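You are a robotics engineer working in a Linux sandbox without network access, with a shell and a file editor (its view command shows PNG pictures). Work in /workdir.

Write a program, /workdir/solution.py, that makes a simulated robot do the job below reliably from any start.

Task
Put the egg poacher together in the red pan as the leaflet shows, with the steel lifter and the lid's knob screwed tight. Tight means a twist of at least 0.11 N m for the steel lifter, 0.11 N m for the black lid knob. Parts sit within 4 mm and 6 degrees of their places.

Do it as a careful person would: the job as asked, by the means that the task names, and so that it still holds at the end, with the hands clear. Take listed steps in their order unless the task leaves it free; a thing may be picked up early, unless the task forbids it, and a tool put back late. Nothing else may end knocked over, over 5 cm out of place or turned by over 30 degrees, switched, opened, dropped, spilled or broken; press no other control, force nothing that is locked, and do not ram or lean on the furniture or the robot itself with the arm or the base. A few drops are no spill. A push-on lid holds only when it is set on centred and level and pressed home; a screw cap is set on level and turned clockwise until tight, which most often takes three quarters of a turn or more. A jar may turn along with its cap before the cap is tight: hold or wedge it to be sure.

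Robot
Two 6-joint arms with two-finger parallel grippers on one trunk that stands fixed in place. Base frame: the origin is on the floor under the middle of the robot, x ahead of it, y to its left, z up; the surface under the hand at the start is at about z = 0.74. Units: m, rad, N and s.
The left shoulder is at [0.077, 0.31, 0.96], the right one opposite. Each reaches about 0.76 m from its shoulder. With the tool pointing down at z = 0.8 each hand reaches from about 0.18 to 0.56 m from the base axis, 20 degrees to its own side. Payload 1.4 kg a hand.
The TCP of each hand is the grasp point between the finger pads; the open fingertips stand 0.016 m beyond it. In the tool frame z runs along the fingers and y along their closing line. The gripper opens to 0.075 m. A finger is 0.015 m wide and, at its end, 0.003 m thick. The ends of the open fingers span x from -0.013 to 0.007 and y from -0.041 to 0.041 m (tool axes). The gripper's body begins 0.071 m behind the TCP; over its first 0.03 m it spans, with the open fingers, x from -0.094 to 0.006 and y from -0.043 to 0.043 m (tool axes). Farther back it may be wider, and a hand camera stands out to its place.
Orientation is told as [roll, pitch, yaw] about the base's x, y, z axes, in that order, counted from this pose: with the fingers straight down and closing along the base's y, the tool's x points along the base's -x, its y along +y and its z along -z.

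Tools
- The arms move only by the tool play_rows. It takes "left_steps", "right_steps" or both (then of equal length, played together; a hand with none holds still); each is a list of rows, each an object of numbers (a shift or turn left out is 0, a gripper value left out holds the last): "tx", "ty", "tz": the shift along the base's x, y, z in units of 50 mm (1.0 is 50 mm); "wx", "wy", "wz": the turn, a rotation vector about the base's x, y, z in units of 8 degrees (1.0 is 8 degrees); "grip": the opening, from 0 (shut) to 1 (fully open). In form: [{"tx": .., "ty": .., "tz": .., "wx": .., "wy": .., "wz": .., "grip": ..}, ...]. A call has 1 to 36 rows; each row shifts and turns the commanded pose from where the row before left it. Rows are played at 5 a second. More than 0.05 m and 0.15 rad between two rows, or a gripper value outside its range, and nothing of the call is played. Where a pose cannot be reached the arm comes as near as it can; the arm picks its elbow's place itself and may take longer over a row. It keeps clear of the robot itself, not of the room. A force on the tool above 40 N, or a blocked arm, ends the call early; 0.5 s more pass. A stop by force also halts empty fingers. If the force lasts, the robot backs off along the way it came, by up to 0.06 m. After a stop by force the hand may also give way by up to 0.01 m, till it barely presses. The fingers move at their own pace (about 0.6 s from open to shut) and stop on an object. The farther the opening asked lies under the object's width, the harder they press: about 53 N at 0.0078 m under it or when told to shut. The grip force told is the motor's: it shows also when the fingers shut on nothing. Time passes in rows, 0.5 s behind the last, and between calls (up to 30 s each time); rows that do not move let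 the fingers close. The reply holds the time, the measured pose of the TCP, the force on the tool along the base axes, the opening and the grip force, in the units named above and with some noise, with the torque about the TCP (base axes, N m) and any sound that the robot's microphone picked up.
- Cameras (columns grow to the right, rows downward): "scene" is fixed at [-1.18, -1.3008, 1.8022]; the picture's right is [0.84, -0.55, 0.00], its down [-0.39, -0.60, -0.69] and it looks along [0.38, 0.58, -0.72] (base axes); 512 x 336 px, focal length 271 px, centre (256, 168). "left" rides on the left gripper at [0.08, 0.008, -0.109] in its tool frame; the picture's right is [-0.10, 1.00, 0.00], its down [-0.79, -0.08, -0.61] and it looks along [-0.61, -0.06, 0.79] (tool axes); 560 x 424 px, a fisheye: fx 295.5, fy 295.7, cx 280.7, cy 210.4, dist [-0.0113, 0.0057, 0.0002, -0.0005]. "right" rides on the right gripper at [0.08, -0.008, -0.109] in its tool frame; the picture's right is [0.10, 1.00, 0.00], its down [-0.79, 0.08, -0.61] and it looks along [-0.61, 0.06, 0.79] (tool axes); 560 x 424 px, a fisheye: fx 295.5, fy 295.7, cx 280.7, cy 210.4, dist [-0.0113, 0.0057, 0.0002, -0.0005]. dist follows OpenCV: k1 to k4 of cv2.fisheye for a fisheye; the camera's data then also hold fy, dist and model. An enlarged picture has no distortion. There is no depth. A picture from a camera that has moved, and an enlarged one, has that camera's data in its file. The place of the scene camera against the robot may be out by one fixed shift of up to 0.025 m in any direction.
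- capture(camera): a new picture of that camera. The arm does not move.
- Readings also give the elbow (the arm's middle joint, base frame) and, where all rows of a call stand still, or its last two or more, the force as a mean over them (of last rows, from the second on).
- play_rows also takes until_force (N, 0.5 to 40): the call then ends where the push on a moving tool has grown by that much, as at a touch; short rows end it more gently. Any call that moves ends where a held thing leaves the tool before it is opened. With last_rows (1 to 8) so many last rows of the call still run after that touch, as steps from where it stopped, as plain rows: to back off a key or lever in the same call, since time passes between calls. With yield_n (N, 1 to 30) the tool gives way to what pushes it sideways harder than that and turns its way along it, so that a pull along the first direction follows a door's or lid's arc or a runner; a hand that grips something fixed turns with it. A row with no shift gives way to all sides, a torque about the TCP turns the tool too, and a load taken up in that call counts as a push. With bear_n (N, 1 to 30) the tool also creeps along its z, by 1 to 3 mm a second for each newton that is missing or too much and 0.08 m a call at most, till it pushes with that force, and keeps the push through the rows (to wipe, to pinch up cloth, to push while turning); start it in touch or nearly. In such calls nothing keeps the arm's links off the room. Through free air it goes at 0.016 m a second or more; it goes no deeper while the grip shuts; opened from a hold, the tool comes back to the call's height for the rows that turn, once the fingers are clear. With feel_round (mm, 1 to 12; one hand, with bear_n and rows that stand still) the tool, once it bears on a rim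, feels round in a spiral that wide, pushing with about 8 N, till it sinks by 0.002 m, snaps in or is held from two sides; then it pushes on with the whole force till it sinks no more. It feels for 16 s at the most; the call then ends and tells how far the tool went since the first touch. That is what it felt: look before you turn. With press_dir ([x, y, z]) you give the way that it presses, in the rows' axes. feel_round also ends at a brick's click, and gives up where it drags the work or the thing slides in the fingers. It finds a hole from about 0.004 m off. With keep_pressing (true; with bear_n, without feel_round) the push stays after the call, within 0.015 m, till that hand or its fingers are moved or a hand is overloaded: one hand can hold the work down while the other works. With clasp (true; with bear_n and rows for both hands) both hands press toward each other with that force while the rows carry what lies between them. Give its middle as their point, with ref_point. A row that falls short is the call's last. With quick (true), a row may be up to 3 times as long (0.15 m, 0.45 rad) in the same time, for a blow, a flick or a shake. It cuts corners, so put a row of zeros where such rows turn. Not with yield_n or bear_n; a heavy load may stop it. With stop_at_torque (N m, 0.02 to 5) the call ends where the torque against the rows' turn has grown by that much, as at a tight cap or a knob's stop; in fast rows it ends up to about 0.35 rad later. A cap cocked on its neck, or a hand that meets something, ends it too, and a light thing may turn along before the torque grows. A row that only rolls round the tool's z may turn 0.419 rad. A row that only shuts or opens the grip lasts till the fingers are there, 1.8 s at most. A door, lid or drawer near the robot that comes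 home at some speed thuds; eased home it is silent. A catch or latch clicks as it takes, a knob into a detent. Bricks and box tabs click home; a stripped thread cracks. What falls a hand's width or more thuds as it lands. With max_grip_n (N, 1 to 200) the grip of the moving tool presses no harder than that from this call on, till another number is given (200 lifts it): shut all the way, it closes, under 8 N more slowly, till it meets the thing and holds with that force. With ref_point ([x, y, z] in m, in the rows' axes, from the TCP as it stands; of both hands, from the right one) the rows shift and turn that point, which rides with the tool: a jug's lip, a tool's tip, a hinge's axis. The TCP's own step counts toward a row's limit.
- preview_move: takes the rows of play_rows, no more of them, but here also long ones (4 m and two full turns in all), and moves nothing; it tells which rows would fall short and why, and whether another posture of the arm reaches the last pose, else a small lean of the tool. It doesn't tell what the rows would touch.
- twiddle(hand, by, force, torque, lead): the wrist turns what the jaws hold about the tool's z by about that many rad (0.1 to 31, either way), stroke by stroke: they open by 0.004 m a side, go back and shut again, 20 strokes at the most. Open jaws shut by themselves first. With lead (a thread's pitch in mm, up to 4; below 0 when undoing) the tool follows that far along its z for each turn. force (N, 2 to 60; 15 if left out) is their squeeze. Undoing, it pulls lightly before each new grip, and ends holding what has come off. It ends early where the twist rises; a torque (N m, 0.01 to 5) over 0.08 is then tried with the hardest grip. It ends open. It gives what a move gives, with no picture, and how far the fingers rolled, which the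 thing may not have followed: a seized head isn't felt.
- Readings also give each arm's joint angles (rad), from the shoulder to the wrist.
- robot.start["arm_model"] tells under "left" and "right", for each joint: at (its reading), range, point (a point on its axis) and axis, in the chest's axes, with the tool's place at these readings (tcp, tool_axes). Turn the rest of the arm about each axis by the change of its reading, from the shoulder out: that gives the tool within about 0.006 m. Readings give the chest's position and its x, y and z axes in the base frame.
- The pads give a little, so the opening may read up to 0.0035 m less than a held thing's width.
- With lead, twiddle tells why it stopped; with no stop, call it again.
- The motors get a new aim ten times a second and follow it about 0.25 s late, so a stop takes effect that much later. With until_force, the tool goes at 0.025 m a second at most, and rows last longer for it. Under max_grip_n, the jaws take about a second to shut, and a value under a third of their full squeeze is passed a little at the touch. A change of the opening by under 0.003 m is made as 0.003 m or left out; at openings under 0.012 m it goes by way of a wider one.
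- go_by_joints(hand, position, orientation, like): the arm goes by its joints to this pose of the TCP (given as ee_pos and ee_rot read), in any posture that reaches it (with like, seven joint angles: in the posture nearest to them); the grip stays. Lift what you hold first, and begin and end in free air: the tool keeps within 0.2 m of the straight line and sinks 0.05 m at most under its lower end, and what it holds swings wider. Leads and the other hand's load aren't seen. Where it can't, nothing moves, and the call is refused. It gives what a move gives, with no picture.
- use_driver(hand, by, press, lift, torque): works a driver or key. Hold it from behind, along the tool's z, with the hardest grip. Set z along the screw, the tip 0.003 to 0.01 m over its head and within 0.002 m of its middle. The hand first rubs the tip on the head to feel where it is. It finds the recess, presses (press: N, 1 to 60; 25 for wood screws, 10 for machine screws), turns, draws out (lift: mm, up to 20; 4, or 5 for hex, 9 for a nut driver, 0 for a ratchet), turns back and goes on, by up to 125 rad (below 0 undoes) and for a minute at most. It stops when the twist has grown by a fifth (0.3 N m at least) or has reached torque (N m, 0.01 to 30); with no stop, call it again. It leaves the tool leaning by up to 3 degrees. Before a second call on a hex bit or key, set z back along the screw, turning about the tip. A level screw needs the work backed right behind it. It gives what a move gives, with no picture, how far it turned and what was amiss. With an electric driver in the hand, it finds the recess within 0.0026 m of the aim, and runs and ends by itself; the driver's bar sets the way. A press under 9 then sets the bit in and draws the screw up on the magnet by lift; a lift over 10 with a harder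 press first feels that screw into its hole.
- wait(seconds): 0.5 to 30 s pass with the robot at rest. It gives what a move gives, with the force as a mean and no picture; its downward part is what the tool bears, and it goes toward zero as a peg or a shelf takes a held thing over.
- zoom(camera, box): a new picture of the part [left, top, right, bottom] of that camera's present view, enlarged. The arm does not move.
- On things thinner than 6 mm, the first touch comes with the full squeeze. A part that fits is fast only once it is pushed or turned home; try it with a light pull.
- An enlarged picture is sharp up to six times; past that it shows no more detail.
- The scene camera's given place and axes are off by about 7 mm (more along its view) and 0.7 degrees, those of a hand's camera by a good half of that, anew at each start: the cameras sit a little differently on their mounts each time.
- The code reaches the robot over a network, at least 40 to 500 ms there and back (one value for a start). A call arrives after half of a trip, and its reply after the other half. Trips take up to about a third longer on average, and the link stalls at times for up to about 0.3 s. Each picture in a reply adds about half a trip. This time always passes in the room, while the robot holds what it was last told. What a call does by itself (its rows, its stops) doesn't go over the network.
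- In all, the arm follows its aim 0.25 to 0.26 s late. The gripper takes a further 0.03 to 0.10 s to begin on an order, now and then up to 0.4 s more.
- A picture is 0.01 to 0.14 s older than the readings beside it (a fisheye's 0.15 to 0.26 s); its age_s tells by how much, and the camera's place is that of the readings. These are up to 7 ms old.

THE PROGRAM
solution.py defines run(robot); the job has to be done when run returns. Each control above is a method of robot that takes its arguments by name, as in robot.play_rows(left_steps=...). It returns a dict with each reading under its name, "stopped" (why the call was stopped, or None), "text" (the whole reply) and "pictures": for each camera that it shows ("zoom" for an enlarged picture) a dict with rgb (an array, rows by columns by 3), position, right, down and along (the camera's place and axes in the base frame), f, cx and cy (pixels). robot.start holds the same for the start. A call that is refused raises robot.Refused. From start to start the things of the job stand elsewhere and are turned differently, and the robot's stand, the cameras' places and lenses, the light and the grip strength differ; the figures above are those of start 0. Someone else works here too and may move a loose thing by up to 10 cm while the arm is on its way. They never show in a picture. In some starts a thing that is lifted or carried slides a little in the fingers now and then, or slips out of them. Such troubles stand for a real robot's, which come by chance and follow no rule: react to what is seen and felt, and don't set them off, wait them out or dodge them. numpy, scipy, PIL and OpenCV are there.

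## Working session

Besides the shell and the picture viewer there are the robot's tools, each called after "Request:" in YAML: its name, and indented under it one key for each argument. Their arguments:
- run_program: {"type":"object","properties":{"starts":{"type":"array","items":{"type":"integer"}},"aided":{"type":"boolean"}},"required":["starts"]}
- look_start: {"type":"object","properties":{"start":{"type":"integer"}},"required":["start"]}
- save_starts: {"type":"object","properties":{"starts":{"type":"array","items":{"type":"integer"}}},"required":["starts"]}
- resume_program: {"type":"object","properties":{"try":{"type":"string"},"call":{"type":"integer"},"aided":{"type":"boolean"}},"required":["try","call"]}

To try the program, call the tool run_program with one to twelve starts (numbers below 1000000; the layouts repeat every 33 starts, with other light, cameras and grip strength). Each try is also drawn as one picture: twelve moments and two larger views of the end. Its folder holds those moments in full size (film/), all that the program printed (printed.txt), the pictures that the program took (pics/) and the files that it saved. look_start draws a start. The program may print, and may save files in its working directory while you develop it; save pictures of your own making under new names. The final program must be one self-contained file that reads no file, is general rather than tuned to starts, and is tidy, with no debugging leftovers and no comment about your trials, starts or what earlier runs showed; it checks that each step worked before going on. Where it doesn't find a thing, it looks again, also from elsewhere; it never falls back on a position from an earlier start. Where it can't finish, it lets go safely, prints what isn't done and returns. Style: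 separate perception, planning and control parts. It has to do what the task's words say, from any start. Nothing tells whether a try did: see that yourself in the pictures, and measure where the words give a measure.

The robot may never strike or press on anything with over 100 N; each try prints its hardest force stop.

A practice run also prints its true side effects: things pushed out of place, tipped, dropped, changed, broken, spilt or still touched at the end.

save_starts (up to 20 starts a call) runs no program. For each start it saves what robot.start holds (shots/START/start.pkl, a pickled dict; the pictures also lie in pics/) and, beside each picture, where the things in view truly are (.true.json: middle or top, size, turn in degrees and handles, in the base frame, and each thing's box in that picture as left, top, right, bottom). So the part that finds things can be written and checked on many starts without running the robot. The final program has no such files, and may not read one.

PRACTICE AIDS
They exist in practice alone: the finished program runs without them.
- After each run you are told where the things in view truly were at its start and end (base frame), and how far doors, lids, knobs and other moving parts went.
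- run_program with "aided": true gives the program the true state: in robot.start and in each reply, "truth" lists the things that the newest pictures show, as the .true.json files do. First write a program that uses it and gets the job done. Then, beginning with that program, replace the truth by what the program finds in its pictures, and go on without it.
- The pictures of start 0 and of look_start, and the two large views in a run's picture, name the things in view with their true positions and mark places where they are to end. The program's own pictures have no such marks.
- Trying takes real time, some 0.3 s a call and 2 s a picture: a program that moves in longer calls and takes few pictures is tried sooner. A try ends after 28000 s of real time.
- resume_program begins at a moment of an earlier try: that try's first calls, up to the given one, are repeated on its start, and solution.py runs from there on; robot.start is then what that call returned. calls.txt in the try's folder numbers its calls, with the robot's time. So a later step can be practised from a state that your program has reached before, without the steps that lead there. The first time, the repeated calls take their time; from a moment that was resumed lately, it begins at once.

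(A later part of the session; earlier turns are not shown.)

```bash
cd /workdir && cat src/h_job.py
```

```text
# ======================================================================================
# The job
# ======================================================================================

# Poses of the left hand, mirrored for the right: the pads' place, and yaw and pitch in degrees.
PARKED = (0.28, 0.44, 0.99, 10, 10)
VIEWPOINTS = ((0.36, 0.5, 0.97, 20, 10), (0.555, 0.42, 0.91, 15, 30), (0.525, 0.1, 0.91, -25, 25),
              (0.36, 0.1, 0.97, -100, 10), (0.36, 0.1, 0.97, -30, 10), (0.36, 0.1, 0.97, 40, 10),
              (0.35, 0.2, 0.91, 70, 25), (0.35, 0.2, 0.91, 70, -20), (0.355, 0.2, 0.89, 0, 30),
              (0.25, 0.28, 0.99, 0, -5))
DESCENT = np.array([HOVER, 14 * MM, 1 * MM])  # the heights at which the hand rests on its way to a grasp
PRESS = 10  # N, keeps the plate or the lid from turning along with its screw
TWIST = 0.18  # N m, well above the 0.11 N m that count as tight
MISHAPS_ALLOWED = 10  # in a row
ATTEMPTS_ALLOWED = 60  # at all steps together


def mirrored(side, x, y, z, yaw, pitch):
    sign = 1 if side == "left" else -1
    return tool_pose((x, sign * y, z), sign * yaw * DEG, pitch * DEG)


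@dataclass
class Load:
    hand: Hand
    grip: Grip
    thing: Thing
    held: np.ndarray  # the thing's pose in the tool frame

    @property
    def pose(self):
        return self.hand.pose @ self.held


class Job:
    def __init__(self, robot):
        self.hands = {side: Hand(robot, side) for side in SIDES}
        self.world, self.load = World(), None
        self.active = self.hands["left"]  # the hand that is out over the table, and has to make room for the other
        self.misfits = collections.Counter()  # how often each part has been seen to sit badly
        self.random, self.mishaps, self.slid = np.random.default_rng(0), 0, np.zeros(3)
        self.calibrated, self.squared, self.cups_checked, self.tight = False, False, False, set()

    @property
    def models(self):
        return {side: hand.model for side, hand in self.hands.items()}

    def carried(self, hand):
        return [self.load.thing] if self.load and self.load.hand is hand else []

    # ---- Moving and looking ----------------------------------------------------------

    def travel(self, hand, pose, opening=None):
        """Takes a hand to a pose over everything, and a load no higher than need be; the other hand makes room."""
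        if self.active not in (None, hand):
            self.park()
        self.active, carried = hand, self.carried(hand)
        widest = hand.opening if carried else FULL_OPENING
        points = [finger_points(hand.opening), finger_points(widest), body_points(widest)]
        points += [transform(self.load.held, thing.shape.sparse) for thing in carried]
        heights = np.maximum(self.world.heights(*carried), TABLE_Z + 0.05 * (not carried))
        path = route(hand.model, heights, hand.q, pose, np.vstack(points))
        hand.follow(path, pace=0.025 if carried else 0.04, opening=opening, rest=2)
        for thing in carried:
            thing.pose = self.load.pose

    def park(self):
        if self.active:
            self.travel(self.active, mirrored(self.active.side, *PARKED))
            self.active = None

    def survey(self):
        """Pictures of the table from all round by the hands that are free; after a mishap, from elsewhere."""
        views = []
        for side, hand in reversed(self.hands.items()):
            if not self.carried(hand):
                for viewpoint in VIEWPOINTS:
                    change = self.random.uniform((0, -0.03, 0, -20, 0), (0.02, 0.03, 0.02, 20, 5))
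                    self.travel(hand, mirrored(side, *viewpoint + change * (self.mishaps > 0)), FULL_OPENING)
                    views.append(hand.capture())
                balance(views[-len(VIEWPOINTS):])
        self.park()
        return views

    def get_bearings(self):
        """Calibrates both arms and finds everything on the table."""
        views = self.survey()
        models, misfit = calibrate(views, self.models)
        if misfit > 2 * MM:
            raise Mishap("the pictures don't agree well enough to calibrate the cameras")
        for side, hand in self.hands.items():
            hand.model = models[side]
        self.world = World()
        self.world.map_all(views)
        if self.mishaps < 2 and any(t.pose is None or t.candidates for t in (self.world.leaflet, *self.world.boards)):
            raise Mishap("the leaflet or a board isn't clearly seen")
        self.calibrated = True
        self.inspect_candidates()

    def look_round(self):
        """Finds anew where the loose things lie."""
        self.world.update(self.survey(), *[self.load.thing] if self.load else [])
        self.inspect_candidates()

    def look_at(self, thing):
        """Takes a free hand to where its camera shows a thing well, and returns that hand."""
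        lenses = {side: hand.lens for side, hand in self.hands.items() if not self.carried(hand)}
        side, tool = plan_view(self.world, thing, self.models, lenses, self.random)
        self.travel(self.hands[side], tool, FULL_OPENING)
        return self.hands[side]

    def inspect_candidates(self):
        """Takes a closer look at the things that a survey left in doubt."""
        for thing in self.world.loose():
            while thing.candidates:
                self.world.move(thing, thing.candidates.pop(0))
                if self.world.refind(thing, self.zoom_on(self.look_at(thing), thing, 25 * MM)) > SEEN_WELL + 0.03:
                    thing.candidates = []
                else:
                    self.world.lose(thing, thing.former)

    @staticmethod
    def zoom_on(hand, thing, margin):
        return hand.zoom_on(thing.centre, thing.shape.radius + margin)

    def measure(self, hand, thing, spread=AT_REST, view=None):
        """The thing's pose in an enlarged picture."""
        pose, score = self.world.measure(thing, view or self.zoom_on(hand, thing, 10 * MM), spread)
        if score < SEEN_WELL:
            raise Mishap(f"the {thing.shape.name} isn't where it was expected")
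        return pose

    def check_surroundings(self, hand, *but):
        """Makes sure that nothing near the hand has been moved."""
        for thing in self.world.doubted(hand.capture(), *but):
            self.world.move(thing, self.measure(hand, thing))

    # ---- Picking up and setting down -------------------------------------------------

    def planner(self, thing, goals):
        """A planner that, the more has gone wrong, is the more inclined to try other ways."""
        return Planner(self.world, thing, goals, self.models, self.random, np.clip(2.0 * self.mishaps - 2, 0, 8))

    def pick_up(self, planner):
        """Looks at a part from above the planned grasp, plans anew for how it is seen to lie, and takes it."""
        hand, thing = None, planner.thing
        for look in range(4):
            cost, side, grip, grasp = planner.grasp()
            if not np.isfinite(cost):
                raise Mishap(f"there is no way to take the {thing.shape.name}")
            hand, looked = self.hands[side], hand
            if hand is looked or look == 3:
                break
            self.travel(hand, raised(thing.pose @ grasp, 0.1), FULL_OPENING)
            self.check_surroundings(hand, thing)
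            if self.world.refind(thing, self.zoom_on(hand, thing, 20 * MM)) < SEEN_WELL:
                raise Mishap(f"the {thing.shape.name} isn't where it was seen")
        self.take_hold(hand, thing, grip, grasp)
        held = inverse(hand.pose) @ thing.pose
        self.load = Load(hand, grip, thing, shift(-thing.shape.centre(held) * Y) @ held)  # the fingers centre it
        hand.bear(thing.shape.weight)
        hand.glide(backed_off(thing.pose @ grasp, 20 * MM if thing.shape in SCREWS else HOVER), rest=2)
        self.measure_load()

    def take_hold(self, hand, thing, grip, grasp):
        """Shuts the fingers on a part, after a last look from just above it."""
        self.travel(hand, backed_off(thing.pose @ grasp, HOVER), grip.opening)
        self.world.move(thing, self.measure(hand, thing))
        hand.approach([backed_off(thing.pose @ grasp, distance) for distance in DESCENT])
        hand.squeeze(grip.force)
        if not grip.holds(hand.opening):
            raise Mishap(f"the fingers missed the {thing.shape.name}")

    def measure_load(self):
        """Finds how the part sits between the fingers."""
        hand, thing = self.load.hand, self.load.thing
        if not self.load.grip.holds(hand.opening):
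            raise Mishap(f"the {thing.shape.name} has slipped")
        thing.pose = self.load.pose
        held = inverse(hand.pose) @ self.measure(hand, thing, HELD)
        if self.load.grip is GRIPS[CUP][0]:  # the tab lies midway between the fingers, which also tells the turn
            held = held @ spin(Z, -0.4 * place_of(held @ shift(TAB))[1] / (TAB[0] * held[1, 1]))
        self.load.held = held
        thing.pose = self.load.pose

    def aim(self, place, tool):
        """The tool pose near a planned one that brings the part, as it is held now, to a place."""
        hand, thing = self.load.hand, self.load.thing
        self.measure_load()
        if place.base:
            self.world.move(place.base, self.measure(hand, place.base))
        return spun_like(thing.shape, place.release, tool @ self.load.held) @ inverse(self.load.held)

    def carry_over(self, planner, aside):
        """Carries the load over the best place for it; returns that and the tool pose there.

        If the load has slid in the fingers on the way, the plan is made anew.
        """
        hand, thing = self.load.hand, self.load.thing
        for _ in range(4):
            place, planned = planner.placing(hand.side, self.load.grip, self.load.held, aside)
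            self.travel(hand, raised(planned, place.hover + 10 * MM))
            self.check_surroundings(hand, thing)
            tool = self.aim(place, planned)
            change = difference(tool, planned)
            if length(change[:3]) < 15 * MM and length(change[3:]) < 7 * DEG:
                return place, tool
        raise Mishap(f"the {thing.shape.name} keeps sliding in the fingers")

    def set_down(self, planner, aside=False):
        """Sets the load down at the best place and returns that; what doesn't go in there is put aside."""
        hand, thing = self.load.hand, self.load.thing
        for offset in np.array([(0, 0), (0, 0), (1, 0), (-1, 0), (0, 1), (0, -1)]) * 1.3 * MM:
            place, tool = self.carry_over(planner, aside)
            if place.base:
                hand.approach([raised(tool, place.hover)], within=0.35 * MM)
                tool = self.aim(place, tool)
            target = shift(spin(Z, heading(tool[:3, 0]))[:3, :2] @ offset) @ tool
            if hand.approach(raised(target, np.linspace(place.hover, 2 * MM, 3)), within=0.35 * MM):
                if place.fall or abs(hand.touch_down(target)) < (2.5 if place.base else 8) * MM:
                    self.release(spun_like(thing.shape, place.pose, self.load.pose))
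                    return place
            hand.bear(thing.shape.weight)
            hand.withdraw(raised(tool, place.hover + 10 * MM))
            if not place.base:
                raise Mishap(f"something is in the way of the {thing.shape.name}")
        return self.set_down(planner, aside=True)

    def release(self, pose):
        """Opens the hand and takes it up from the part, which is left at a pose."""
        load, self.load = self.load, None
        load.thing.pose = pose
        load.hand.open_to(load.grip.opening)
        load.hand.glide(backed_off(load.hand.pose, HOVER), rest=2)

    def let_go(self):
        """Sets the load down by touch alone: on free ground if there is some in reach, or else right below."""
        hand, thing = self.load.hand, self.load.thing
        with contextlib.suppress(Mishap):
            _, tool = self.planner(thing, []).placing(hand.side, self.load.grip, self.load.held)
            self.travel(hand, raised(tool, HOVER))
        gap = Relief(self.world.heights(thing)).clearance(self.load.pose[None], thing.shape.sparse, 0)[0]
        with contextlib.suppress(Mishap):
            hand.touch_down(raised(hand.pose, -gap))
        self.release(self.load.pose)

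    def misfit(self, hand, thing, place):
        """The step from a place on a base to where the part is seen."""
        view = self.zoom_on(hand, place.base, 0)
        self.world.move(place.base, self.measure(hand, place.base, view=view))
        thing.pose = self.measure(hand, thing, view=view if thing.shape.large else None)
        return difference(thing.pose, spun_like(thing.shape, place.pose, thing.pose))

    def close_enough(self, thing, miss, slack=0.0):
        """Whether a step from a part's place is small; the bounds near the task's own as attempts fail."""
        slack = min(slack + 0.25 * self.misfits[thing], 1.0)
        reach, angle = (4.5 if thing.shape is LID else 3.2 + 0.6 * slack) * MM, (3.8 + 1.6 * slack) * DEG
        close = length(miss[:3]) < reach and length(miss[3:]) < angle
        self.misfits[thing] += not close
        return close

    def sits(self, hand, thing, place):
        """Whether a part is seen to sit in its place; if so, it is noted as put in."""
        miss = self.misfit(hand, thing, place)
        sunk = np.clip(miss[2], -place.thread, 0)
        miss[2] -= sunk
        if not self.close_enough(thing, miss):
            return False
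        self.world.mount(thing, raised(place.pose, sunk))
        return True

    def put_aside(self, thing, away_from):
        places = [p for p in stopovers(self.world, thing, self.random) if apart(p.pose, away_from.pose) > 0.15]
        planner = self.planner(thing, places[:60])
        self.pick_up(planner)
        self.set_down(planner)

    def make_room(self, planner):
        """Clears the pan, puts a neighbour aside or slides the pan away, if a part needs that; True if it did."""
        world, thing = self.world, planner.thing
        others = [other for other in world.loose(thing, world.pan) if other.pose is not None]
        for other in filter(world.on_pan, others):
            self.put_aside(other, world.pan)
            return True
        covered = overhung(thing, world.pan.pose)
        cost = np.inf if covered else planner.grasp()[0]
        if cost < (np.inf if self.mishaps < 2 else GRAZE):
            return False
        worthwhile = cost - GRAZE / 2
        for other in [] if covered else others:
            if planner.grasp(world.heights(thing, other))[0] < worthwhile:
                self.put_aside(other, thing)
                return True
        handles = [part for part in (world.lid, world.lifter, world.plate) if part in world.assembly]
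        return bool(handles) and self.slide_pan(planner, handles[0], worthwhile)

    def slide_pan(self, planner, handle, worthwhile):
        """Slides the pan a little, by a part that is in it, away from a loose part; False if that is no use."""
        world = self.world
        cost, side, grasp, step = plan_slide(planner, handle, self.slid)
        if cost >= worthwhile:
            return False
        hand, grip = self.hands[side], GRIPS[handle.shape][0]
        self.take_hold(hand, handle, grip, grasp)
        start = hand.pose
        self.slid += step
        hand.drag(shift(step) @ start)
        world.move(handle, shift(place_of(hand.pose) - place_of(start)) @ handle.pose)
        hand.open_to(grip.opening)
        hand.glide(backed_off(hand.pose, HOVER), rest=2)
        world.move(handle, self.measure(hand, handle))
        world.assembly.pop(world.lid, None)  # it has to be seen to sit well again
        self.look_round()
        return True

    def put_in(self, planner):
        """Brings a part to one of its goals, if need be by stopovers, and checks that it sits there."""
        thing = planner.thing
        nearest = min(planner.goals, key=lambda place: apart(place.pose, thing.pose))
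        if self.load and self.load.thing is not thing:
            self.let_go()
        if not self.load:
            there = apart(nearest.pose, thing.pose) < 8 * MM and self.sits(self.look_at(thing), thing, nearest)
            if there or self.make_room(planner):
                return
        for _ in range(7):
            if not self.load:
                self.pick_up(planner)
            hand, place = self.load.hand, self.set_down(planner)
            if place in planner.goals and self.sits(hand, thing, place):
                return
        raise Mishap(f"the {thing.shape.name} doesn't come to sit in its place")

    # ---- Screwing --------------------------------------------------------------------

    def hover_over(self, screw, base):
        """Takes the hand that can best turn a screw over it; returns the hand and its stroke round the screw."""
        side, stroke = plan_strokes(self.world, screw, self.models)
        hand, above = self.hands[side], raised(stroke[len(stroke) // 2], HOVER)
        self.travel(hand, shift(place_of(screw.pose)) @ above, GRIPS[screw.shape][0].opening)
        self.world.move(base, self.measure(hand, base))
        self.follow_screw(hand, screw)
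        return hand, stroke

    def follow_screw(self, hand, screw):
        """Notes how far a screw has sunk, and how it has shifted with all that it stands on."""
        pose = self.measure(hand, screw)
        self.world.mount(screw, raised(screw.pose, pose[2, 3] - screw.pose[2, 3]))
        self.world.move(screw, pose)

    @staticmethod
    def grip_head(hand, screw, path):
        """Turns the open fingers round a screw's head along a path of grasps, and shuts them on it."""
        tools = shift(place_of(screw.pose)) @ path
        if hand.pose[2, 3] > tools[0, 2, 3] + HOVER / 2:
            hand.approach(raised(tools[0], DESCENT))
        if len(tools) > 1:
            hand.follow(np.r_[[hand.q], hand.model.joints(tools)])
            hand.settle(tools[-1], within=0.8 * MM)
        hand.squeeze(200)
        if not GRIPS[screw.shape][0].holds(hand.opening):
            raise Mishap(f"the fingers missed the {screw.shape.name}")

    def tighten(self, screw):
        """Turns a screw in, stroke by stroke, till a fresh grip can't turn it any farther."""
        seat, = seats(self.world, screw)
        hand, stroke = self.hover_over(screw, seat.base)
        reached = len(stroke) // 2
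        for count in range(1, int(9 * 2 * np.pi / STROKE_STEP / len(stroke)) + 2):
            self.grip_head(hand, screw, stroke[reached::-1])
            start = hand.pose
            hand.bear(-PRESS)
            free = hand.follow(hand.model.joints(shift(place_of(screw.pose)) @ stroke), rest=2, stop_at_torque=TWIST)
            turned = np.pi / 2 - wrap(yaw_of(hand.pose) - yaw_of(start) + np.pi / 2)
            hand.bear(0.0)
            hand.open_to(GRIPS[screw.shape][0].opening)
            reached = int(np.clip(round(turned / STROKE_STEP), 0, len(stroke) - 1))
            if not free and turned < 20 * DEG:
                break
            if count % 3 == 0:
                self.follow_screw(hand, screw)
        else:
            raise Mishap(f"the {screw.shape.name} doesn't come tight")
        hand.glide(raised(hand.pose, HOVER), rest=2)
        if self.misfit(hand, screw, seat)[2] + seat.thread > 2 * MM:
            raise Mishap(f"the {screw.shape.name} sticks before it is home")
        self.world.mount(screw, raised(seat.pose, -seat.thread))
        self.tight.add(screw)

    def square_plate(self):
        """Turns the plate back by its tight lifter, as far as it has turned in the pan.

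        Returns the hand that has last looked at the pan, and the pan's pose as that saw it.
        """
        world = self.world
        for _ in range(5):
            hand = self.look_at(world.pan)
            view = self.zoom_on(hand, world.pan, 5 * MM)
            pan = self.measure(hand, world.pan, view=view)
            world.move(world.pan, pan)
            world.move(world.plate, self.measure(hand, world.plate, view=view))
            skew = wrap(yaw_of(world.plate.pose) - yaw_of(pan), PLATE.period)
            if abs(skew) < (2.5 if self.squared else 1.5) * DEG:
                self.squared = True
                return hand, pan
            hand, stroke = self.hover_over(world.lifter, world.plate)
            half, axis = len(stroke) // 2, shift(place_of(world.lifter.pose))
            self.grip_head(hand, world.lifter, stroke[half:half + 1])
            turn = spin(Z, np.clip(-skew, -half * STROKE_STEP, half * STROKE_STEP))
            hand.approach([axis @ turn @ inverse(axis) @ hand.pose], within=1 * MM)
            hand.open_to(GRIPS[LIFTER][0].opening)
            hand.glide(raised(hand.pose, HOVER))
            world.move(world.plate, world.plate.pose @ turn)
        raise Mishap("the cup plate doesn't turn into its place")

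    # ---- The steps -------------------------------------------------------------------

    def require(self, *things):
        for thing in things:
            if thing.pose is None:
                raise Mishap(f"the {thing.shape.name} isn't to be seen")

    def fit_part(self, thing):
        self.require(thing)
        self.put_in(self.planner(thing, seats(self.world, thing)))

    def fit_cup(self):
        """Puts in a cup that lies in the way on the pan, or else the one that is easiest to bring to a free hole."""
        world = self.world
        cups = [cup for cup in world.cups if cup not in world.assembly]
        cups = [self.load.thing] if self.load and self.load.thing in cups else cups
        self.require(*cups)
        in_the_way = list(filter(world.on_pan, cups))
        goals = seats(world, cups[0]) if in_the_way else awkward_first(world, cups[0], self.models)
        self.put_in(min((self.planner(cup, goals) for cup in in_the_way or cups), key=lambda p: p.grasp()[0]))

    def check_cups(self):
        """Looks over the plate and all cups before the lid covers them; a cup that is off has to go in again."""
        world = self.world
        hand, pan = self.square_plate()
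        seen = {}
        for cup in world.cups:
            del world.assembly[cup]
            place = min(seats(world, cup), key=lambda seat: apart(seat.pose, cup.pose))
            seen[cup] = self.measure(hand, cup)
            if not self.close_enough(cup, difference(seen[cup], place.pose), slack=0.5):
                cup.pose = seen[cup]
                return
            world.mount(cup, place.pose)
        world.move(world.pan, pan)
        for cup, pose in seen.items():
            world.mount(cup, pose)
        self.cups_checked = True

    def to_do(self):
        """The steps that are still to be taken, in the leaflet's order: each one's name and method."""
        world, fitted, call = self.world, self.world.assembly, functools.partial
        steps = [(self.calibrated, "find the parts", self.get_bearings),
                 (world.plate in fitted, "put the cup plate into the pan", call(self.fit_part, world.plate)),
                 (world.lifter in fitted, "set the steel lifter on its stud", call(self.fit_part, world.lifter)),
                 (world.lifter in self.tight, "screw the steel lifter tight", call(self.tighten, world.lifter)),
                 (self.squared, "square the cup plate in the pan", self.square_plate),
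                 *[(cup in fitted, "put a cup in", self.fit_cup) for cup in world.cups],
                 (self.cups_checked, "check the cups", self.check_cups),
                 (world.lid in fitted, "put the lid on", call(self.fit_part, world.lid)),
                 (world.knob in fitted, "set the knob on its stud", call(self.fit_part, world.knob)),
                 (world.knob in self.tight, "screw the knob tight", call(self.tighten, world.knob))]
        return [(name, method) for done, name, method in steps if not done]

    def get_clear(self, keep_load):
        """Takes the hands away from whatever they were at; a part that has left the fingers counts as lost."""
        hand = self.load.hand if self.load else self.active
        if hand:
            hand.step([], rest=2)
            if self.load and not self.load.grip.holds(hand.opening):
                self.world.lose(self.load.thing, self.load.pose)
                self.load = None
            if not self.load:
                hand.bear(0.0)
                hand.open_to(hand.opening + 14 * MM * (hand.reading("grip_force") > 3))
            if hand is self.active:
                hand.glide(backed_off(hand.pose, 0.05))
        if self.load and not keep_load:
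            self.let_go()
        self.park()

    def recover(self):
        """After a mishap: gets the hands clear and looks over the table anew."""
        world = self.world
        self.get_clear(keep_load=self.mishaps < 2)
        if self.calibrated:
            for screw in (world.lifter, world.knob):
                if screw in world.assembly and screw.pose is not None:
                    if screw.pose[2, 3] > seats(world, screw)[0].pose[2, 3] - 1.5 * MM:
                        del world.assembly[screw]  # its thread hasn't taken, so it may have come off
            self.look_round()

    def uncover_lifter(self):
        """Takes the plate out again if the lifter has dropped through one of its holes, or may have."""
        world, lifter = self.world, self.world.lifter
        if lifter.pose is None:
            below = self.mishaps > 1 and lifter.former is not None and apart(lifter.former, world.pan.pose) < 0.16
        else:
            below = world.on_pan(lifter) and lifter.centre[2] < TABLE_Z + LEDGE - 10 * MM
        if below:
            self.require(world.plate)
            if world.on_pan(world.plate):
                world.assembly.pop(world.plate, None)
                self.put_aside(world.plate, world.pan)
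                world.lose(lifter, shift(world.pan.centre))
                self.look_round()
            self.require(lifter)

    def take_step(self):
        """Takes the next step; unless it has been looked for several times in vain, nothing may be missing."""
        if self.mishaps:
            self.recover()
        if self.calibrated:
            self.require(self.world.pan)
            self.uncover_lifter()
            if self.mishaps < 3:
                self.require(*self.world.loose())
        self.to_do()[0][1]()

    def work(self):
        for _ in range(ATTEMPTS_ALLOWED):
            if not self.to_do() or self.mishaps > MISHAPS_ALLOWED:
                return
            try:
                self.take_step()
                self.mishaps = 0
            except (Mishap, ValueError, cv2.error) as mishap:  # the latter two come of a useless picture
                print(f"Mishap: {mishap}.")
                self.mishaps += 1


def run(robot):
    job = Job(robot)
    try:
        job.work()
    finally:
        with contextlib.suppress(Mishap):
            job.get_clear(keep_load=False)
        left = [name for name, _ in job.to_do()]
        print(f"Not done: {'; '.join(left)}." if left else "The egg poacher is put together.")
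```

```bash
cd /workdir && cat src/f_plan.py
```

```text
# ======================================================================================
# Planning
# ======================================================================================

def finger_points(opening):
    """Points on the lower part of both fingers, in the tool frame."""
    points = []
    for z in np.r_[16:-9:-4, -9:-41:-7.7]:
        near, far, thick = (np.interp(-z, -FINGER[:, 0], FINGER[:, k]) for k in (1, 2, 3))
        across = np.linspace(near, far, 5 if z > -10 else 8)
        points.append(lattice(across, np.outer((1, -1), opening / 2 / MM + np.array([0, thick])).ravel(), (z,)))
    return np.vstack(points) * MM


def body_points(opening):
    """Points on the rest of the hand: the fingers' heels, the body, the camera and the wrist."""
    wide = max(45, opening / 2 / MM + 25)
    blocks = (((-46, -wide, -54), (8, wide, -42)), ((-94, -wide, -100), (9, wide, -54)),
              ((-94, -68, -170), (9, 68, -100)), ((10, -20, -135), (90, 20, -102)), ((90, -20, -135), (102, 20, -116)), ((-90, -45, -215), (2, 45, -170)))
    return np.vstack([Block(low, high, 20).surface(22 * MM) for low, high in blocks])


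class Relief:
    """How high things stand over each cell of the map."""

    def __init__(self, heights):
        self.heights, self._widened = heights.astype(np.float32), {}

    def clearance(self, poses, points, margin):
        """For each pose, how far its points stay above everything that lies within a margin of them."""
        if margin not in self._widened:
            size = 1 + 2 * round(margin / MAP_STEP)
            disc = cv2.getStructuringElement(cv2.MORPH_ELLIPSE, (size + 2, size + 2))[1:-1, 1:-1]
            self._widened[margin] = cv2.dilate(self.heights, disc.copy())
        gaps, points = [np.zeros(0)], np.float32(np.c_[points, np.ones(len(points))].T)
        cells = np.float32((poses[:, :2] - MAP[0, 0, :2, None] * np.eye(4)[3]) / MAP_STEP)
        for k in range(0, len(poses), 500):
            rows, columns, z = (np.float32(part[k:k + 500]) @ points for part in (cells[:, 0], cells[:, 1], poses[:, 2]))
            below = cv2.remap(self._widened[margin], columns, rows, cv2.INTER_NEAREST, borderMode=cv2.BORDER_REPLICATE)
            gaps.append((z - below).min(-1))
        return np.concatenate(gaps)


def strain(q):
    """A cost for joint angles that are awkward for the arm."""
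    return 25 * (np.clip(q[:, 2], 1.2, 2.4) - q[:, 2]) ** 2 + q[:, 4] ** 2 + 0.3 * q[:, 5] ** 2


def route(model, heights, start, goal, points):
    """Joint angles that take the tool from the angles start to the pose goal, as low as is safe for its points.

    The way rises over what stands below it in ramps of 45 degrees.
    """
    relief, end = Relief(heights), model.nearest_joints(goal, 0.75)
    line = model.tool(np.linspace(start, end, 40))
    altitudes = np.minimum(line[:, 2, 3], line[[0, -1], 2, 3].max())
    ramps = np.maximum(apart(line[:, None], line) - 15 * MM, 0)
    for _ in range(30):
        across = model.nearest_joints(raised(line, altitudes - line[:, 2, 3]), 0.75)
        lacking = 16 * MM - relief.clearance(model.tool(across), points, 20 * MM)
        if lacking.max() < 1 * MM:
            return np.r_[np.linspace(start, across[0], 8), across, np.linspace(across[-1], end, 8)]
        needed = np.minimum(altitudes + np.minimum(lacking, 0.02), 1.12) * (lacking > 0)
        altitudes = np.maximum(altitudes, (needed - ramps).max(1))
    raise Mishap("there is no free way for the hand")


def plan_view(world, thing, models, lenses, random):
    """The side and the tool pose from which a hand's camera has a good view of the whole of a thing."""
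    points, relief, options = transform(thing.pose, 1.1 * thing.shape.sparse[::5]), Relief(world.heights()), []
    yaw, pitch, distance, row = lattice(np.arange(-120, 121, 15) * DEG, np.arange(-20, 51, 10) * DEG,
                                        (0.2, 0.25, 0.3, 0.35), (-0.4, -0.25, -0.1)).T
    for side, lens in lenses.items():
        model, turns = models[side], tool_pose(0 * Z, yaw, pitch)
        cameras = turns @ model.mount
        sight = np.einsum("nij,nj->ni", cameras[:, :3, :3], unit(Z + np.outer(row, Y)))
        tools = shift(thing.centre - sight * distance[:, None] - place_of(cameras)) @ turns
        q, shown = model.joints(tools), lens.sees(transform(lens.tool @ inverse(tools), points)).mean(1)
        cost = 15 * np.sqrt(1 - shown) + 8 * distance + 6 * (np.arccos(-sight[:, 2]) - 20 * DEG) ** 2 + strain(q) \
            + 0.4 * random.random(len(q))
        hand = np.r_[finger_points(FULL_OPENING), body_points(FULL_OPENING)]
        cost[(leeway(q) < 0.1) | (q[:, 2] < 0.8) | (tools[:, 0, 3] < 0.22)
             | (relief.clearance(tools, hand, 20 * MM) < 30 * MM)] = np.inf
        options.append((cost.min(), side, tools[cost.argmin()]))
    cost, side, tool = min(options, key=lambda option: option[0])
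    if not np.isfinite(cost):
        raise Mishap(f"no camera gets near the {thing.shape.name}")
    return side, tool


# ---- Grasps --------------------------------------------------------------------------

def tips_at(r, z):
    """The pads' place, for each pitch, that keeps the fingertips at a height."""
    return lambda pitch: np.outer(z + 5 * np.cos(pitch) + 7.4 * abs(np.sin(pitch)), Z) + r * X


def pads_at(z):
    return lambda pitch: np.outer(np.full(len(pitch), z), Z)


def pads_past(z):
    """The pads' place, for each pitch, that takes a head at z deep between the fingers, upright or lying."""
    def pads(pitch):
        depth = np.interp(abs(pitch), np.array([40, 45, 60, 90, 120]) * DEG, (9, 0, 0, 3, 0))
        return z * Z + depth * (np.sin(pitch) * X - np.cos(pitch) * Z)
    return pads


class Grip:
    """A way to hold a part, given in mm and degrees, with its tool poses in the part's frame.

    The poses have a row for each pitch and a column for each turn about the part's axis.
    A roll of 90 closes the fingers along that axis. The play is how far off centre the open
    fingers can come down on the part as it lies on its side.
    """

    def __init__(self, pads, width, opening, force, pitches, turns=range(0, 360, 15), roll=0, play=5.5, cost=0.0):
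        self.width, self.opening, self.play = width * MM, opening * MM, play * MM
        self.force, self.cost = force, cost
        pitches, turns = np.array(pitches)[:, None] * DEG, np.array(turns) * DEG
        self.poses = shift(pads(pitches)[:, None] * MM) @ spin(Z, turns) @ spin(X, roll * DEG) @ tool_pose(0 * Z, 0, pitches)
        self.fingers, self.body = finger_points(self.opening), body_points(self.opening)

    def holds(self, opening):
        return abs(opening - self.width) < 2.5 * MM + 0.12 * self.width


ANY_PITCH, FROM_ABOVE, FROM_BELOW = range(-180, 180, 5), range(-30, 51, 5), np.r_[-180:-115:5, 120:180:5]
GRIPS = {
    PLATE: [Grip(tips_at(0, 4.1), 4.5, 22, 200, FROM_ABOVE)],
    LID: [Grip(tips_at(0, 31), 4.5, 22, 200, FROM_ABOVE)],
    LIFTER: [Grip(pads_past(25), 22.5, 38, 200, ANY_PITCH, play=8.5),
             Grip(pads_at(8), 16.5, 31, 200, FROM_BELOW, cost=2),
             Grip(pads_at(17), 32.5, 47, 200, [0], range(0, 360, 5), roll=90, cost=2)],
    KNOB: [Grip(pads_past(27), 38, 55, 200, ANY_PITCH, play=8.5),
           Grip(pads_at(8), 22, 35, 200, FROM_BELOW, cost=1),
           Grip(pads_at(17), 32.5, 53, 30, [0], range(0, 360, 5), roll=90, cost=4)],
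    CUP: [Grip(tips_at(25.5, 32.5), 15, 27, 20, FROM_ABOVE, turns=(0, 180)),
          Grip(pads_at(28), 63, 75, 10, range(-180, 180, 5), range(0, 360, 10), cost=8),
          Grip(pads_at(12), 49, 75, 10, FROM_BELOW, cost=8)],
}
HOVER = 35 * MM
STROKE_STEP = 5 * DEG


def backed_off(tools, distance):
    """The tool poses moved upward without a shift along the fingers' closing line."""
    closing = tools[..., :3, 1]
    return shift(distance * unit(Z - closing * closing[..., 2:])) @ tools


def upright_frame(shape, pose):
    """The pose, for a round part turned about its axis so that its y lies level."""
    axis = axis_of(pose)
    return pose if shape.period else shift(place_of(pose)) @ spin(Z, heading(axis)) @ spin(Y, tilt(pose))


class Rater:
    """Rates tool poses by how easily an arm reaches them and by how much room the hand has there."""

    def __init__(self, heights, models):
        beside_trunk = (abs(MAP[..., 1]) < 0.4) * np.select([MAP[..., 0] < 0.12, MAP[..., 0] < 0.15], [1.1, 0.86])
        self.relief, self.models = Relief(np.maximum(heights, beside_trunk)), models

    def rate(self, side, grip, tools, graze=np.inf):
        """The cost of each of an array of tool poses; infinite where it can't be used.

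        graze is the cost of fingers that come so close to something that they may touch it.
        """
        costs = np.full(tools.shape[:-2], np.inf)
        index = np.argwhere((tools[..., 2, 2] < -np.cos(56 * DEG)) & (abs(tools[..., 2, 1]) < np.sin(32 * DEG)))
        q = self.models[side].joints(tools[tuple(index.T)])
        reached = (leeway(q) > 0.1) & (q[:, 2] > 0.68)
        index, q = index[reached], q[reached]
        poses = tools[tuple(index.T)]
        cost = strain(q) + grip.cost + 4 * (1 + poses[:, 2, 2]) + 8 * poses[:, 2, 1] ** 2
        hover = backed_off(poses, HOVER)
        q = self.models[side].joints(hover)
        cost[(leeway(q) < 0.07) | (q[:, 2] < 0.55)] = np.inf
        for at, points, margin, gap, penalty in (
                (poses, grip.fingers, 2, 1, graze), (poses, grip.fingers, 0, -1, np.inf),
                (poses, grip.body, 12, 3, graze), (poses, grip.body, 6, 1, np.inf), (hover, grip.fingers, 4, 1, np.inf),
                (poses, grip.fingers, 4, 1, 3), (poses, grip.fingers, 8, 1, 1), (poses, grip.body, 20, 10, 1.5)):
            left = np.flatnonzero(np.isfinite(cost))
            cost[left[self.relief.clearance(at[left], points, margin * MM) < gap * MM]] += penalty
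        costs[tuple(index.T)] = cost
        return costs


# ---- From where a part lies to where it belongs --------------------------------------

@dataclass(eq=False)
class Place:
    """Where a part can be set down: on a base, relative to that, or else on the table."""
    local: np.ndarray
    hover: float = 15 * MM  # how far above it the part is still free of everything
    base: Thing = None
    cost: float = 0.0
    fall: float = 0.0  # how far above it the part is let go
    thread: float = 0.0  # how far down the part is screwed from there

    @property
    def pose(self):
        return self.local if self.base is None else levelled(self.base.pose) @ self.local

    @property
    def release(self):
        return raised(self.pose, self.fall)


HOP = 8  # the cost of picking a part up once more
GRAZE = 100  # the cost of a grasp at which the hand may touch something else
LENIENCE = np.r_[[0 * Z], circle(around(4)) + Z] * 1.2 * MM  # a part in the hand may go where it all but fits


def stopovers(world, thing, random):
    """Random places on free, flat ground, at which a part can be left to take it again otherwise."""
    shape, ground = thing.shape, world.ground()
    flat = (cv2.morphologyEx(ground, cv2.MORPH_GRADIENT, np.ones((3, 3))) < 3 * MM) & erode(world.table, 21)
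    free = (world.heights(thing) - ground < 3 * MM) & (length((MAP - world.pan.centre)[..., :2]) > 0.09)
    flat, free, inside = (ndimage.distance_transform_edt(mask, MAP_STEP) for mask in (flat, free, world.table))
    near = np.minimum(*(length((MAP - base)[..., :2]) for base in ARM_BASE.values())) < 0.55
    cells = np.argwhere((flat > 0.7 * shape.radius + 15 * MM) & (free > shape.radius + 15 * MM) & near)
    places = []
    for i, j in random.permutation(cells)[:{PLATE: 60, LID: 120}.get(shape, 300)]:
        lean = 0 if random.random() < 0.55 or len(shape.tilts) == 1 else shape.tilts[1]
        roll = random.uniform(-lean, lean) if shape is CUP else 0.0
        turn = spin(Z, random.uniform(0, 2 * np.pi)) @ spin(Y, lean) @ spin(Z, roll)
        pose = shape.resting(MAP[i, j] + ground[i, j] * Z, turn)
        risk = 3 * (lean > 0) + 3 * abs(roll) + 3 * np.exp((shape.radius - free[i, j]) / 0.033) \
            + 10 * np.exp(-inside[i, j] / 0.1)
        places.append(Place(pose, cost=8 * (apart(pose, thing.pose) + apart(pose, world.pan.pose)) + risk))
    return places


class Planner:
    """Chooses the grasps and stopovers that bring a part to one of its goals at the least cost."""

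    def __init__(self, world, thing, goals, models, random, whim=0.0):
        self.world, self.thing, self.shape, self.goals = world, thing, thing.shape, goals
        self.random, self.whim = random.integers(1 << 30), whim
        self.rater = Rater(world.heights(thing), models)
        self.places = goals + stopovers(world, thing, random)
        self.releases = np.array([place.release for place in self.places])
        self.ways = list(itertools.product(SIDES, GRIPS[thing.shape]))
        at = {way: self._pooled(self._place_costs(*way, way[1].poses)) for way in self.ways}
        self.rest = np.array([place.cost if place in goals else np.inf for place in self.places])
        for _ in range(5):
            self.onward = {way: (at[way] + self.rest[:, None, None]).min(0) for way in self.ways}
            from_there = np.min([(at[way] + self.onward[way]).min((1, 2)) for way in self.ways], 0)
            self.rest[len(goals):] = (HOP + from_there + [place.cost for place in self.places])[len(goals):]

    def _pooled(self, costs):
        """For a round part, the turn about its axis is free each time."""
        return costs if self.shape.period else costs.min(-1, keepdims=True)

    def _place_costs(self, side, grip, grasps):
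        """The cost of each grasp at each place; a screw is set on its stud with the hand about upright."""
        batches = np.array_split(self.releases[:, None, None], 1 + len(self.places) * grasps.size // 2_000_000)
        costs = np.concatenate([self.rater.rate(side, grip, releases @ grasps) for releases in batches])
        pitch = np.arctan2(-grasps[..., 2, 0], -grasps[..., 2, 2])
        threaded = [place.thread > 0 for place in self.places]
        costs[threaded] += np.where(abs(pitch - 13 * DEG) < 26 * DEG, 8 * (pitch - 20 * DEG) ** 2, np.inf)
        return costs

    def _compromises(self):
        """How a grasp may be changed to get at a part that has fallen over.

        Each row has a skew in degrees, a shift along the part in mm, one across it as a share of the
        grip's play, and by how many mm the fingers stop short.
        """
        lean = np.sin(tilt(self.thing.pose))
        if self.shape in SCREWS and lean > 0.9:
            return lattice((0, 10, -10, 20, -20), (0, 4.5, -4.5), (0, 1, -1), [0])
        return lattice([0], [0], [0], (0, 3, 6, 9) if self.shape is CUP and lean > 0.3 else [0])

    def grasp(self, heights=None):
        """The best way to pick the part up: its cost, the side, the grip and the tool pose in the part's frame.

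        With heights, it is for surroundings that are changed so.
        """
        pose, rater = self.thing.pose, self.rater if heights is None else Rater(heights, self.rater.models)
        frame, options, random = upright_frame(self.shape, pose), [], np.random.default_rng(self.random)
        sunk = np.clip(-Relief(self.world.ground()).clearance(frame[None], self.shape.sparse, 0)[0], 0, 3 * MM)
        for (side, grip), (skew, along, across, short) in itertools.product(self.ways, self._compromises()):
            pads = shift(place_of(frame @ grip.poses @ shift(PAD)))
            tools = pads @ spin(Z, skew * DEG) @ inverse(pads) @ frame @ grip.poses
            tools = tools @ shift(across * grip.play * Y - short * MM * Z)
            tools = shift(along * MM * np.cross(Z, tools[..., :3, 1]) + sunk * Z) @ tools
            costs = rater.rate(side, grip, tools, GRAZE) + self.onward[side, grip]
            costs += (skew / 5) ** 2 + 3 * abs(along) + 40 * abs(across) + 5 * short
            costs += self.whim * (random.random() + random.random(costs.shape[1]))
            best = np.unravel_index(costs.argmin(), costs.shape)
            options.append((costs[best], side, grip, inverse(pose) @ raised(tools[best], -sunk)))
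        return min(options, key=lambda option: option[0])

    def placing(self, side, grip, held, aside=False):
        """The best place for the part as it sits in the hand, or the best stopover, and the tool pose there."""
        grasps = spin(Z, around(1 if self.shape.period else 36)[None]) @ inverse(held)
        if not self.shape.period:
            grasps = spin(Z, -heading(inverse(held)[:3, 1]) + np.pi / 2) @ grasps
        costs = self._place_costs(side, grip, shift(LENIENCE)[:, None] @ grasps).min(1)
        costs += np.minimum(self.rest, 1000)[:, None]
        costs[:len(self.goals) * aside] = np.inf
        if not np.isfinite(costs.min(initial=np.inf)):
            raise Mishap(f"there is no place for the {self.shape.name} as it is held")
        place, turn = np.unravel_index(costs.argmin(), costs.shape)
        return self.places[place], self.releases[place] @ grasps[0, turn]


def plan_strokes(world, screw, models):
    """The side and the tool poses, in the screw's frame, of the best clockwise stroke on its head."""
    grip, rater, options = GRIPS[screw.shape][0], Rater(world.heights(screw), models), []
    pitches, turns = np.arange(0, 41, 5) * DEG, np.arange(0, 2 * np.pi - 1e-6, STROKE_STEP)
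    grasps = tool_pose(place_of(grip.poses[0, 0] @ shift(PAD)), turns, pitches[:, None])
    for side in SIDES:
        costs = rater.rate(side, grip, shift(place_of(screw.pose)) @ grasps)
        for count in range(7, 30, 2):
            worst = ndimage.maximum_filter1d(costs, count, mode="wrap") + 120 / count
            pitch, turn = np.unravel_index(worst.argmin(), worst.shape)
            options.append((worst[pitch, turn], side, grasps[pitch, (turn + count // 2 - np.arange(count)) % len(turns)]))
    cost, side, stroke = min(options, key=lambda option: option[0])
    if not np.isfinite(cost):
        raise Mishap(f"no hand can turn the {screw.shape.name}")
    return side, stroke


def overhung(thing, pan):
    """Whether a part lies so close under the rim or a handle of a pan that it can't be lifted straight up."""
    points = transform(pan, PAN.cloud[length(PAN.cloud[:, :2]) > 90 * MM])
    relief = Relief(piled(np.zeros(MAP.shape[:2]), points))
    return not thing.shape.large and relief.clearance(thing.pose[None], thing.shape.sparse, 4 * MM)[0] < -20 * MM


def plan_slide(planner, handle, slid):
    """How to slide the pan by a handle so that a part beside it can be taken: the cost, side, grasp and shift.

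    Together with the shift by which it has been slid so far, the pan stays near its place.
    It may push small parts along, but nothing else.
    """
    world, models, grip = planner.world, planner.rater.models, GRIPS[handle.shape][0]
    here, there = Rater(world.heights(handle), models), Rater(world.heights(planner.thing, *world.assembly), models)
    firm = Relief(world.heights(*world.assembly, *world.cups, world.lifter, world.knob))
    tools, options = handle.pose @ grip.poses, [(np.inf, None, None, None)]
    for step in 30 * MM * circle(heading(world.pan.centre - planner.thing.centre) + np.arange(-90, 91, 15) * DEG):
        pan = shift(step) @ world.pan.pose
        gaps = [relief.clearance(pan[None], PAN.sparse, 4 * MM)[0] for relief in (firm, there.relief)]
        if length(slid + step) < 32 * MM and gaps[0] > -4 * MM and not overhung(planner.thing, pan):
            after = planner.grasp(piled(there.relief.heights, transform(pan, PAN.cloud)))[0] + 30 * (gaps[1] < -4 * MM)
            for side in SIDES:
                costs = here.rate(side, grip, tools) + there.rate(side, grip, shift(step) @ tools) + after
                options.append((costs.min(), side, grip.poses.reshape(-1, 4, 4)[costs.argmin()], step))
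    return min(options, key=lambda option: option[0])


def seats(world, thing):
    """The places where a part belongs. The screwed parts stop short of them, where their threads begin."""
    if thing is world.plate:
        turns = yaw_of(world.pan.pose) + around(4) - yaw_of(thing.pose)
        return [Place(shift(LEDGE * Z) @ spin(Z, a), 36 * MM, world.pan, abs(wrap(turn))) for a, turn in zip(around(4), turns)]
    if thing is world.lifter:
        return [Place(shift((PLATE_TOP + 7 * MM) * Z), 13 * MM, world.plate, thread=7 * MM)]
    if thing is world.lid:
        return [Place(shift((RIM - LID_LIP) * Z), 18 * MM, world.pan)]
    if thing is world.knob:
        return [Place(shift((LID_TOP + 3 * MM) * Z), 17 * MM, world.lid, thread=3 * MM)]
    places = [Place(seat, 35 * MM - fall, world.plate, cost, fall)
              for seat in CUP_SEATS for cost, fall in ((0, 0), (4, 9 * MM))]
    taken = [cup.pose for cup in world.cups if cup in world.assembly and cup is not thing]
    return [place for place in places if all(apart(place.pose, pose) > 0.02 for pose in taken)]


def awkward_first(world, cup, models):
    """The holes that a cup held by its tab can hardly reach, if there are any: they need their neighbours empty."""
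    places, rater, grip = seats(world, cup), Rater(world.heights(cup), models), GRIPS[CUP][0]
    easy = [p for p in places if min(rater.rate(side, grip, p.release @ grip.poses).min() for side in SIDES) < 9]
    return [p for p in places if all(apart(p.pose, other.pose) > 0.02 for other in easy)] or places
```

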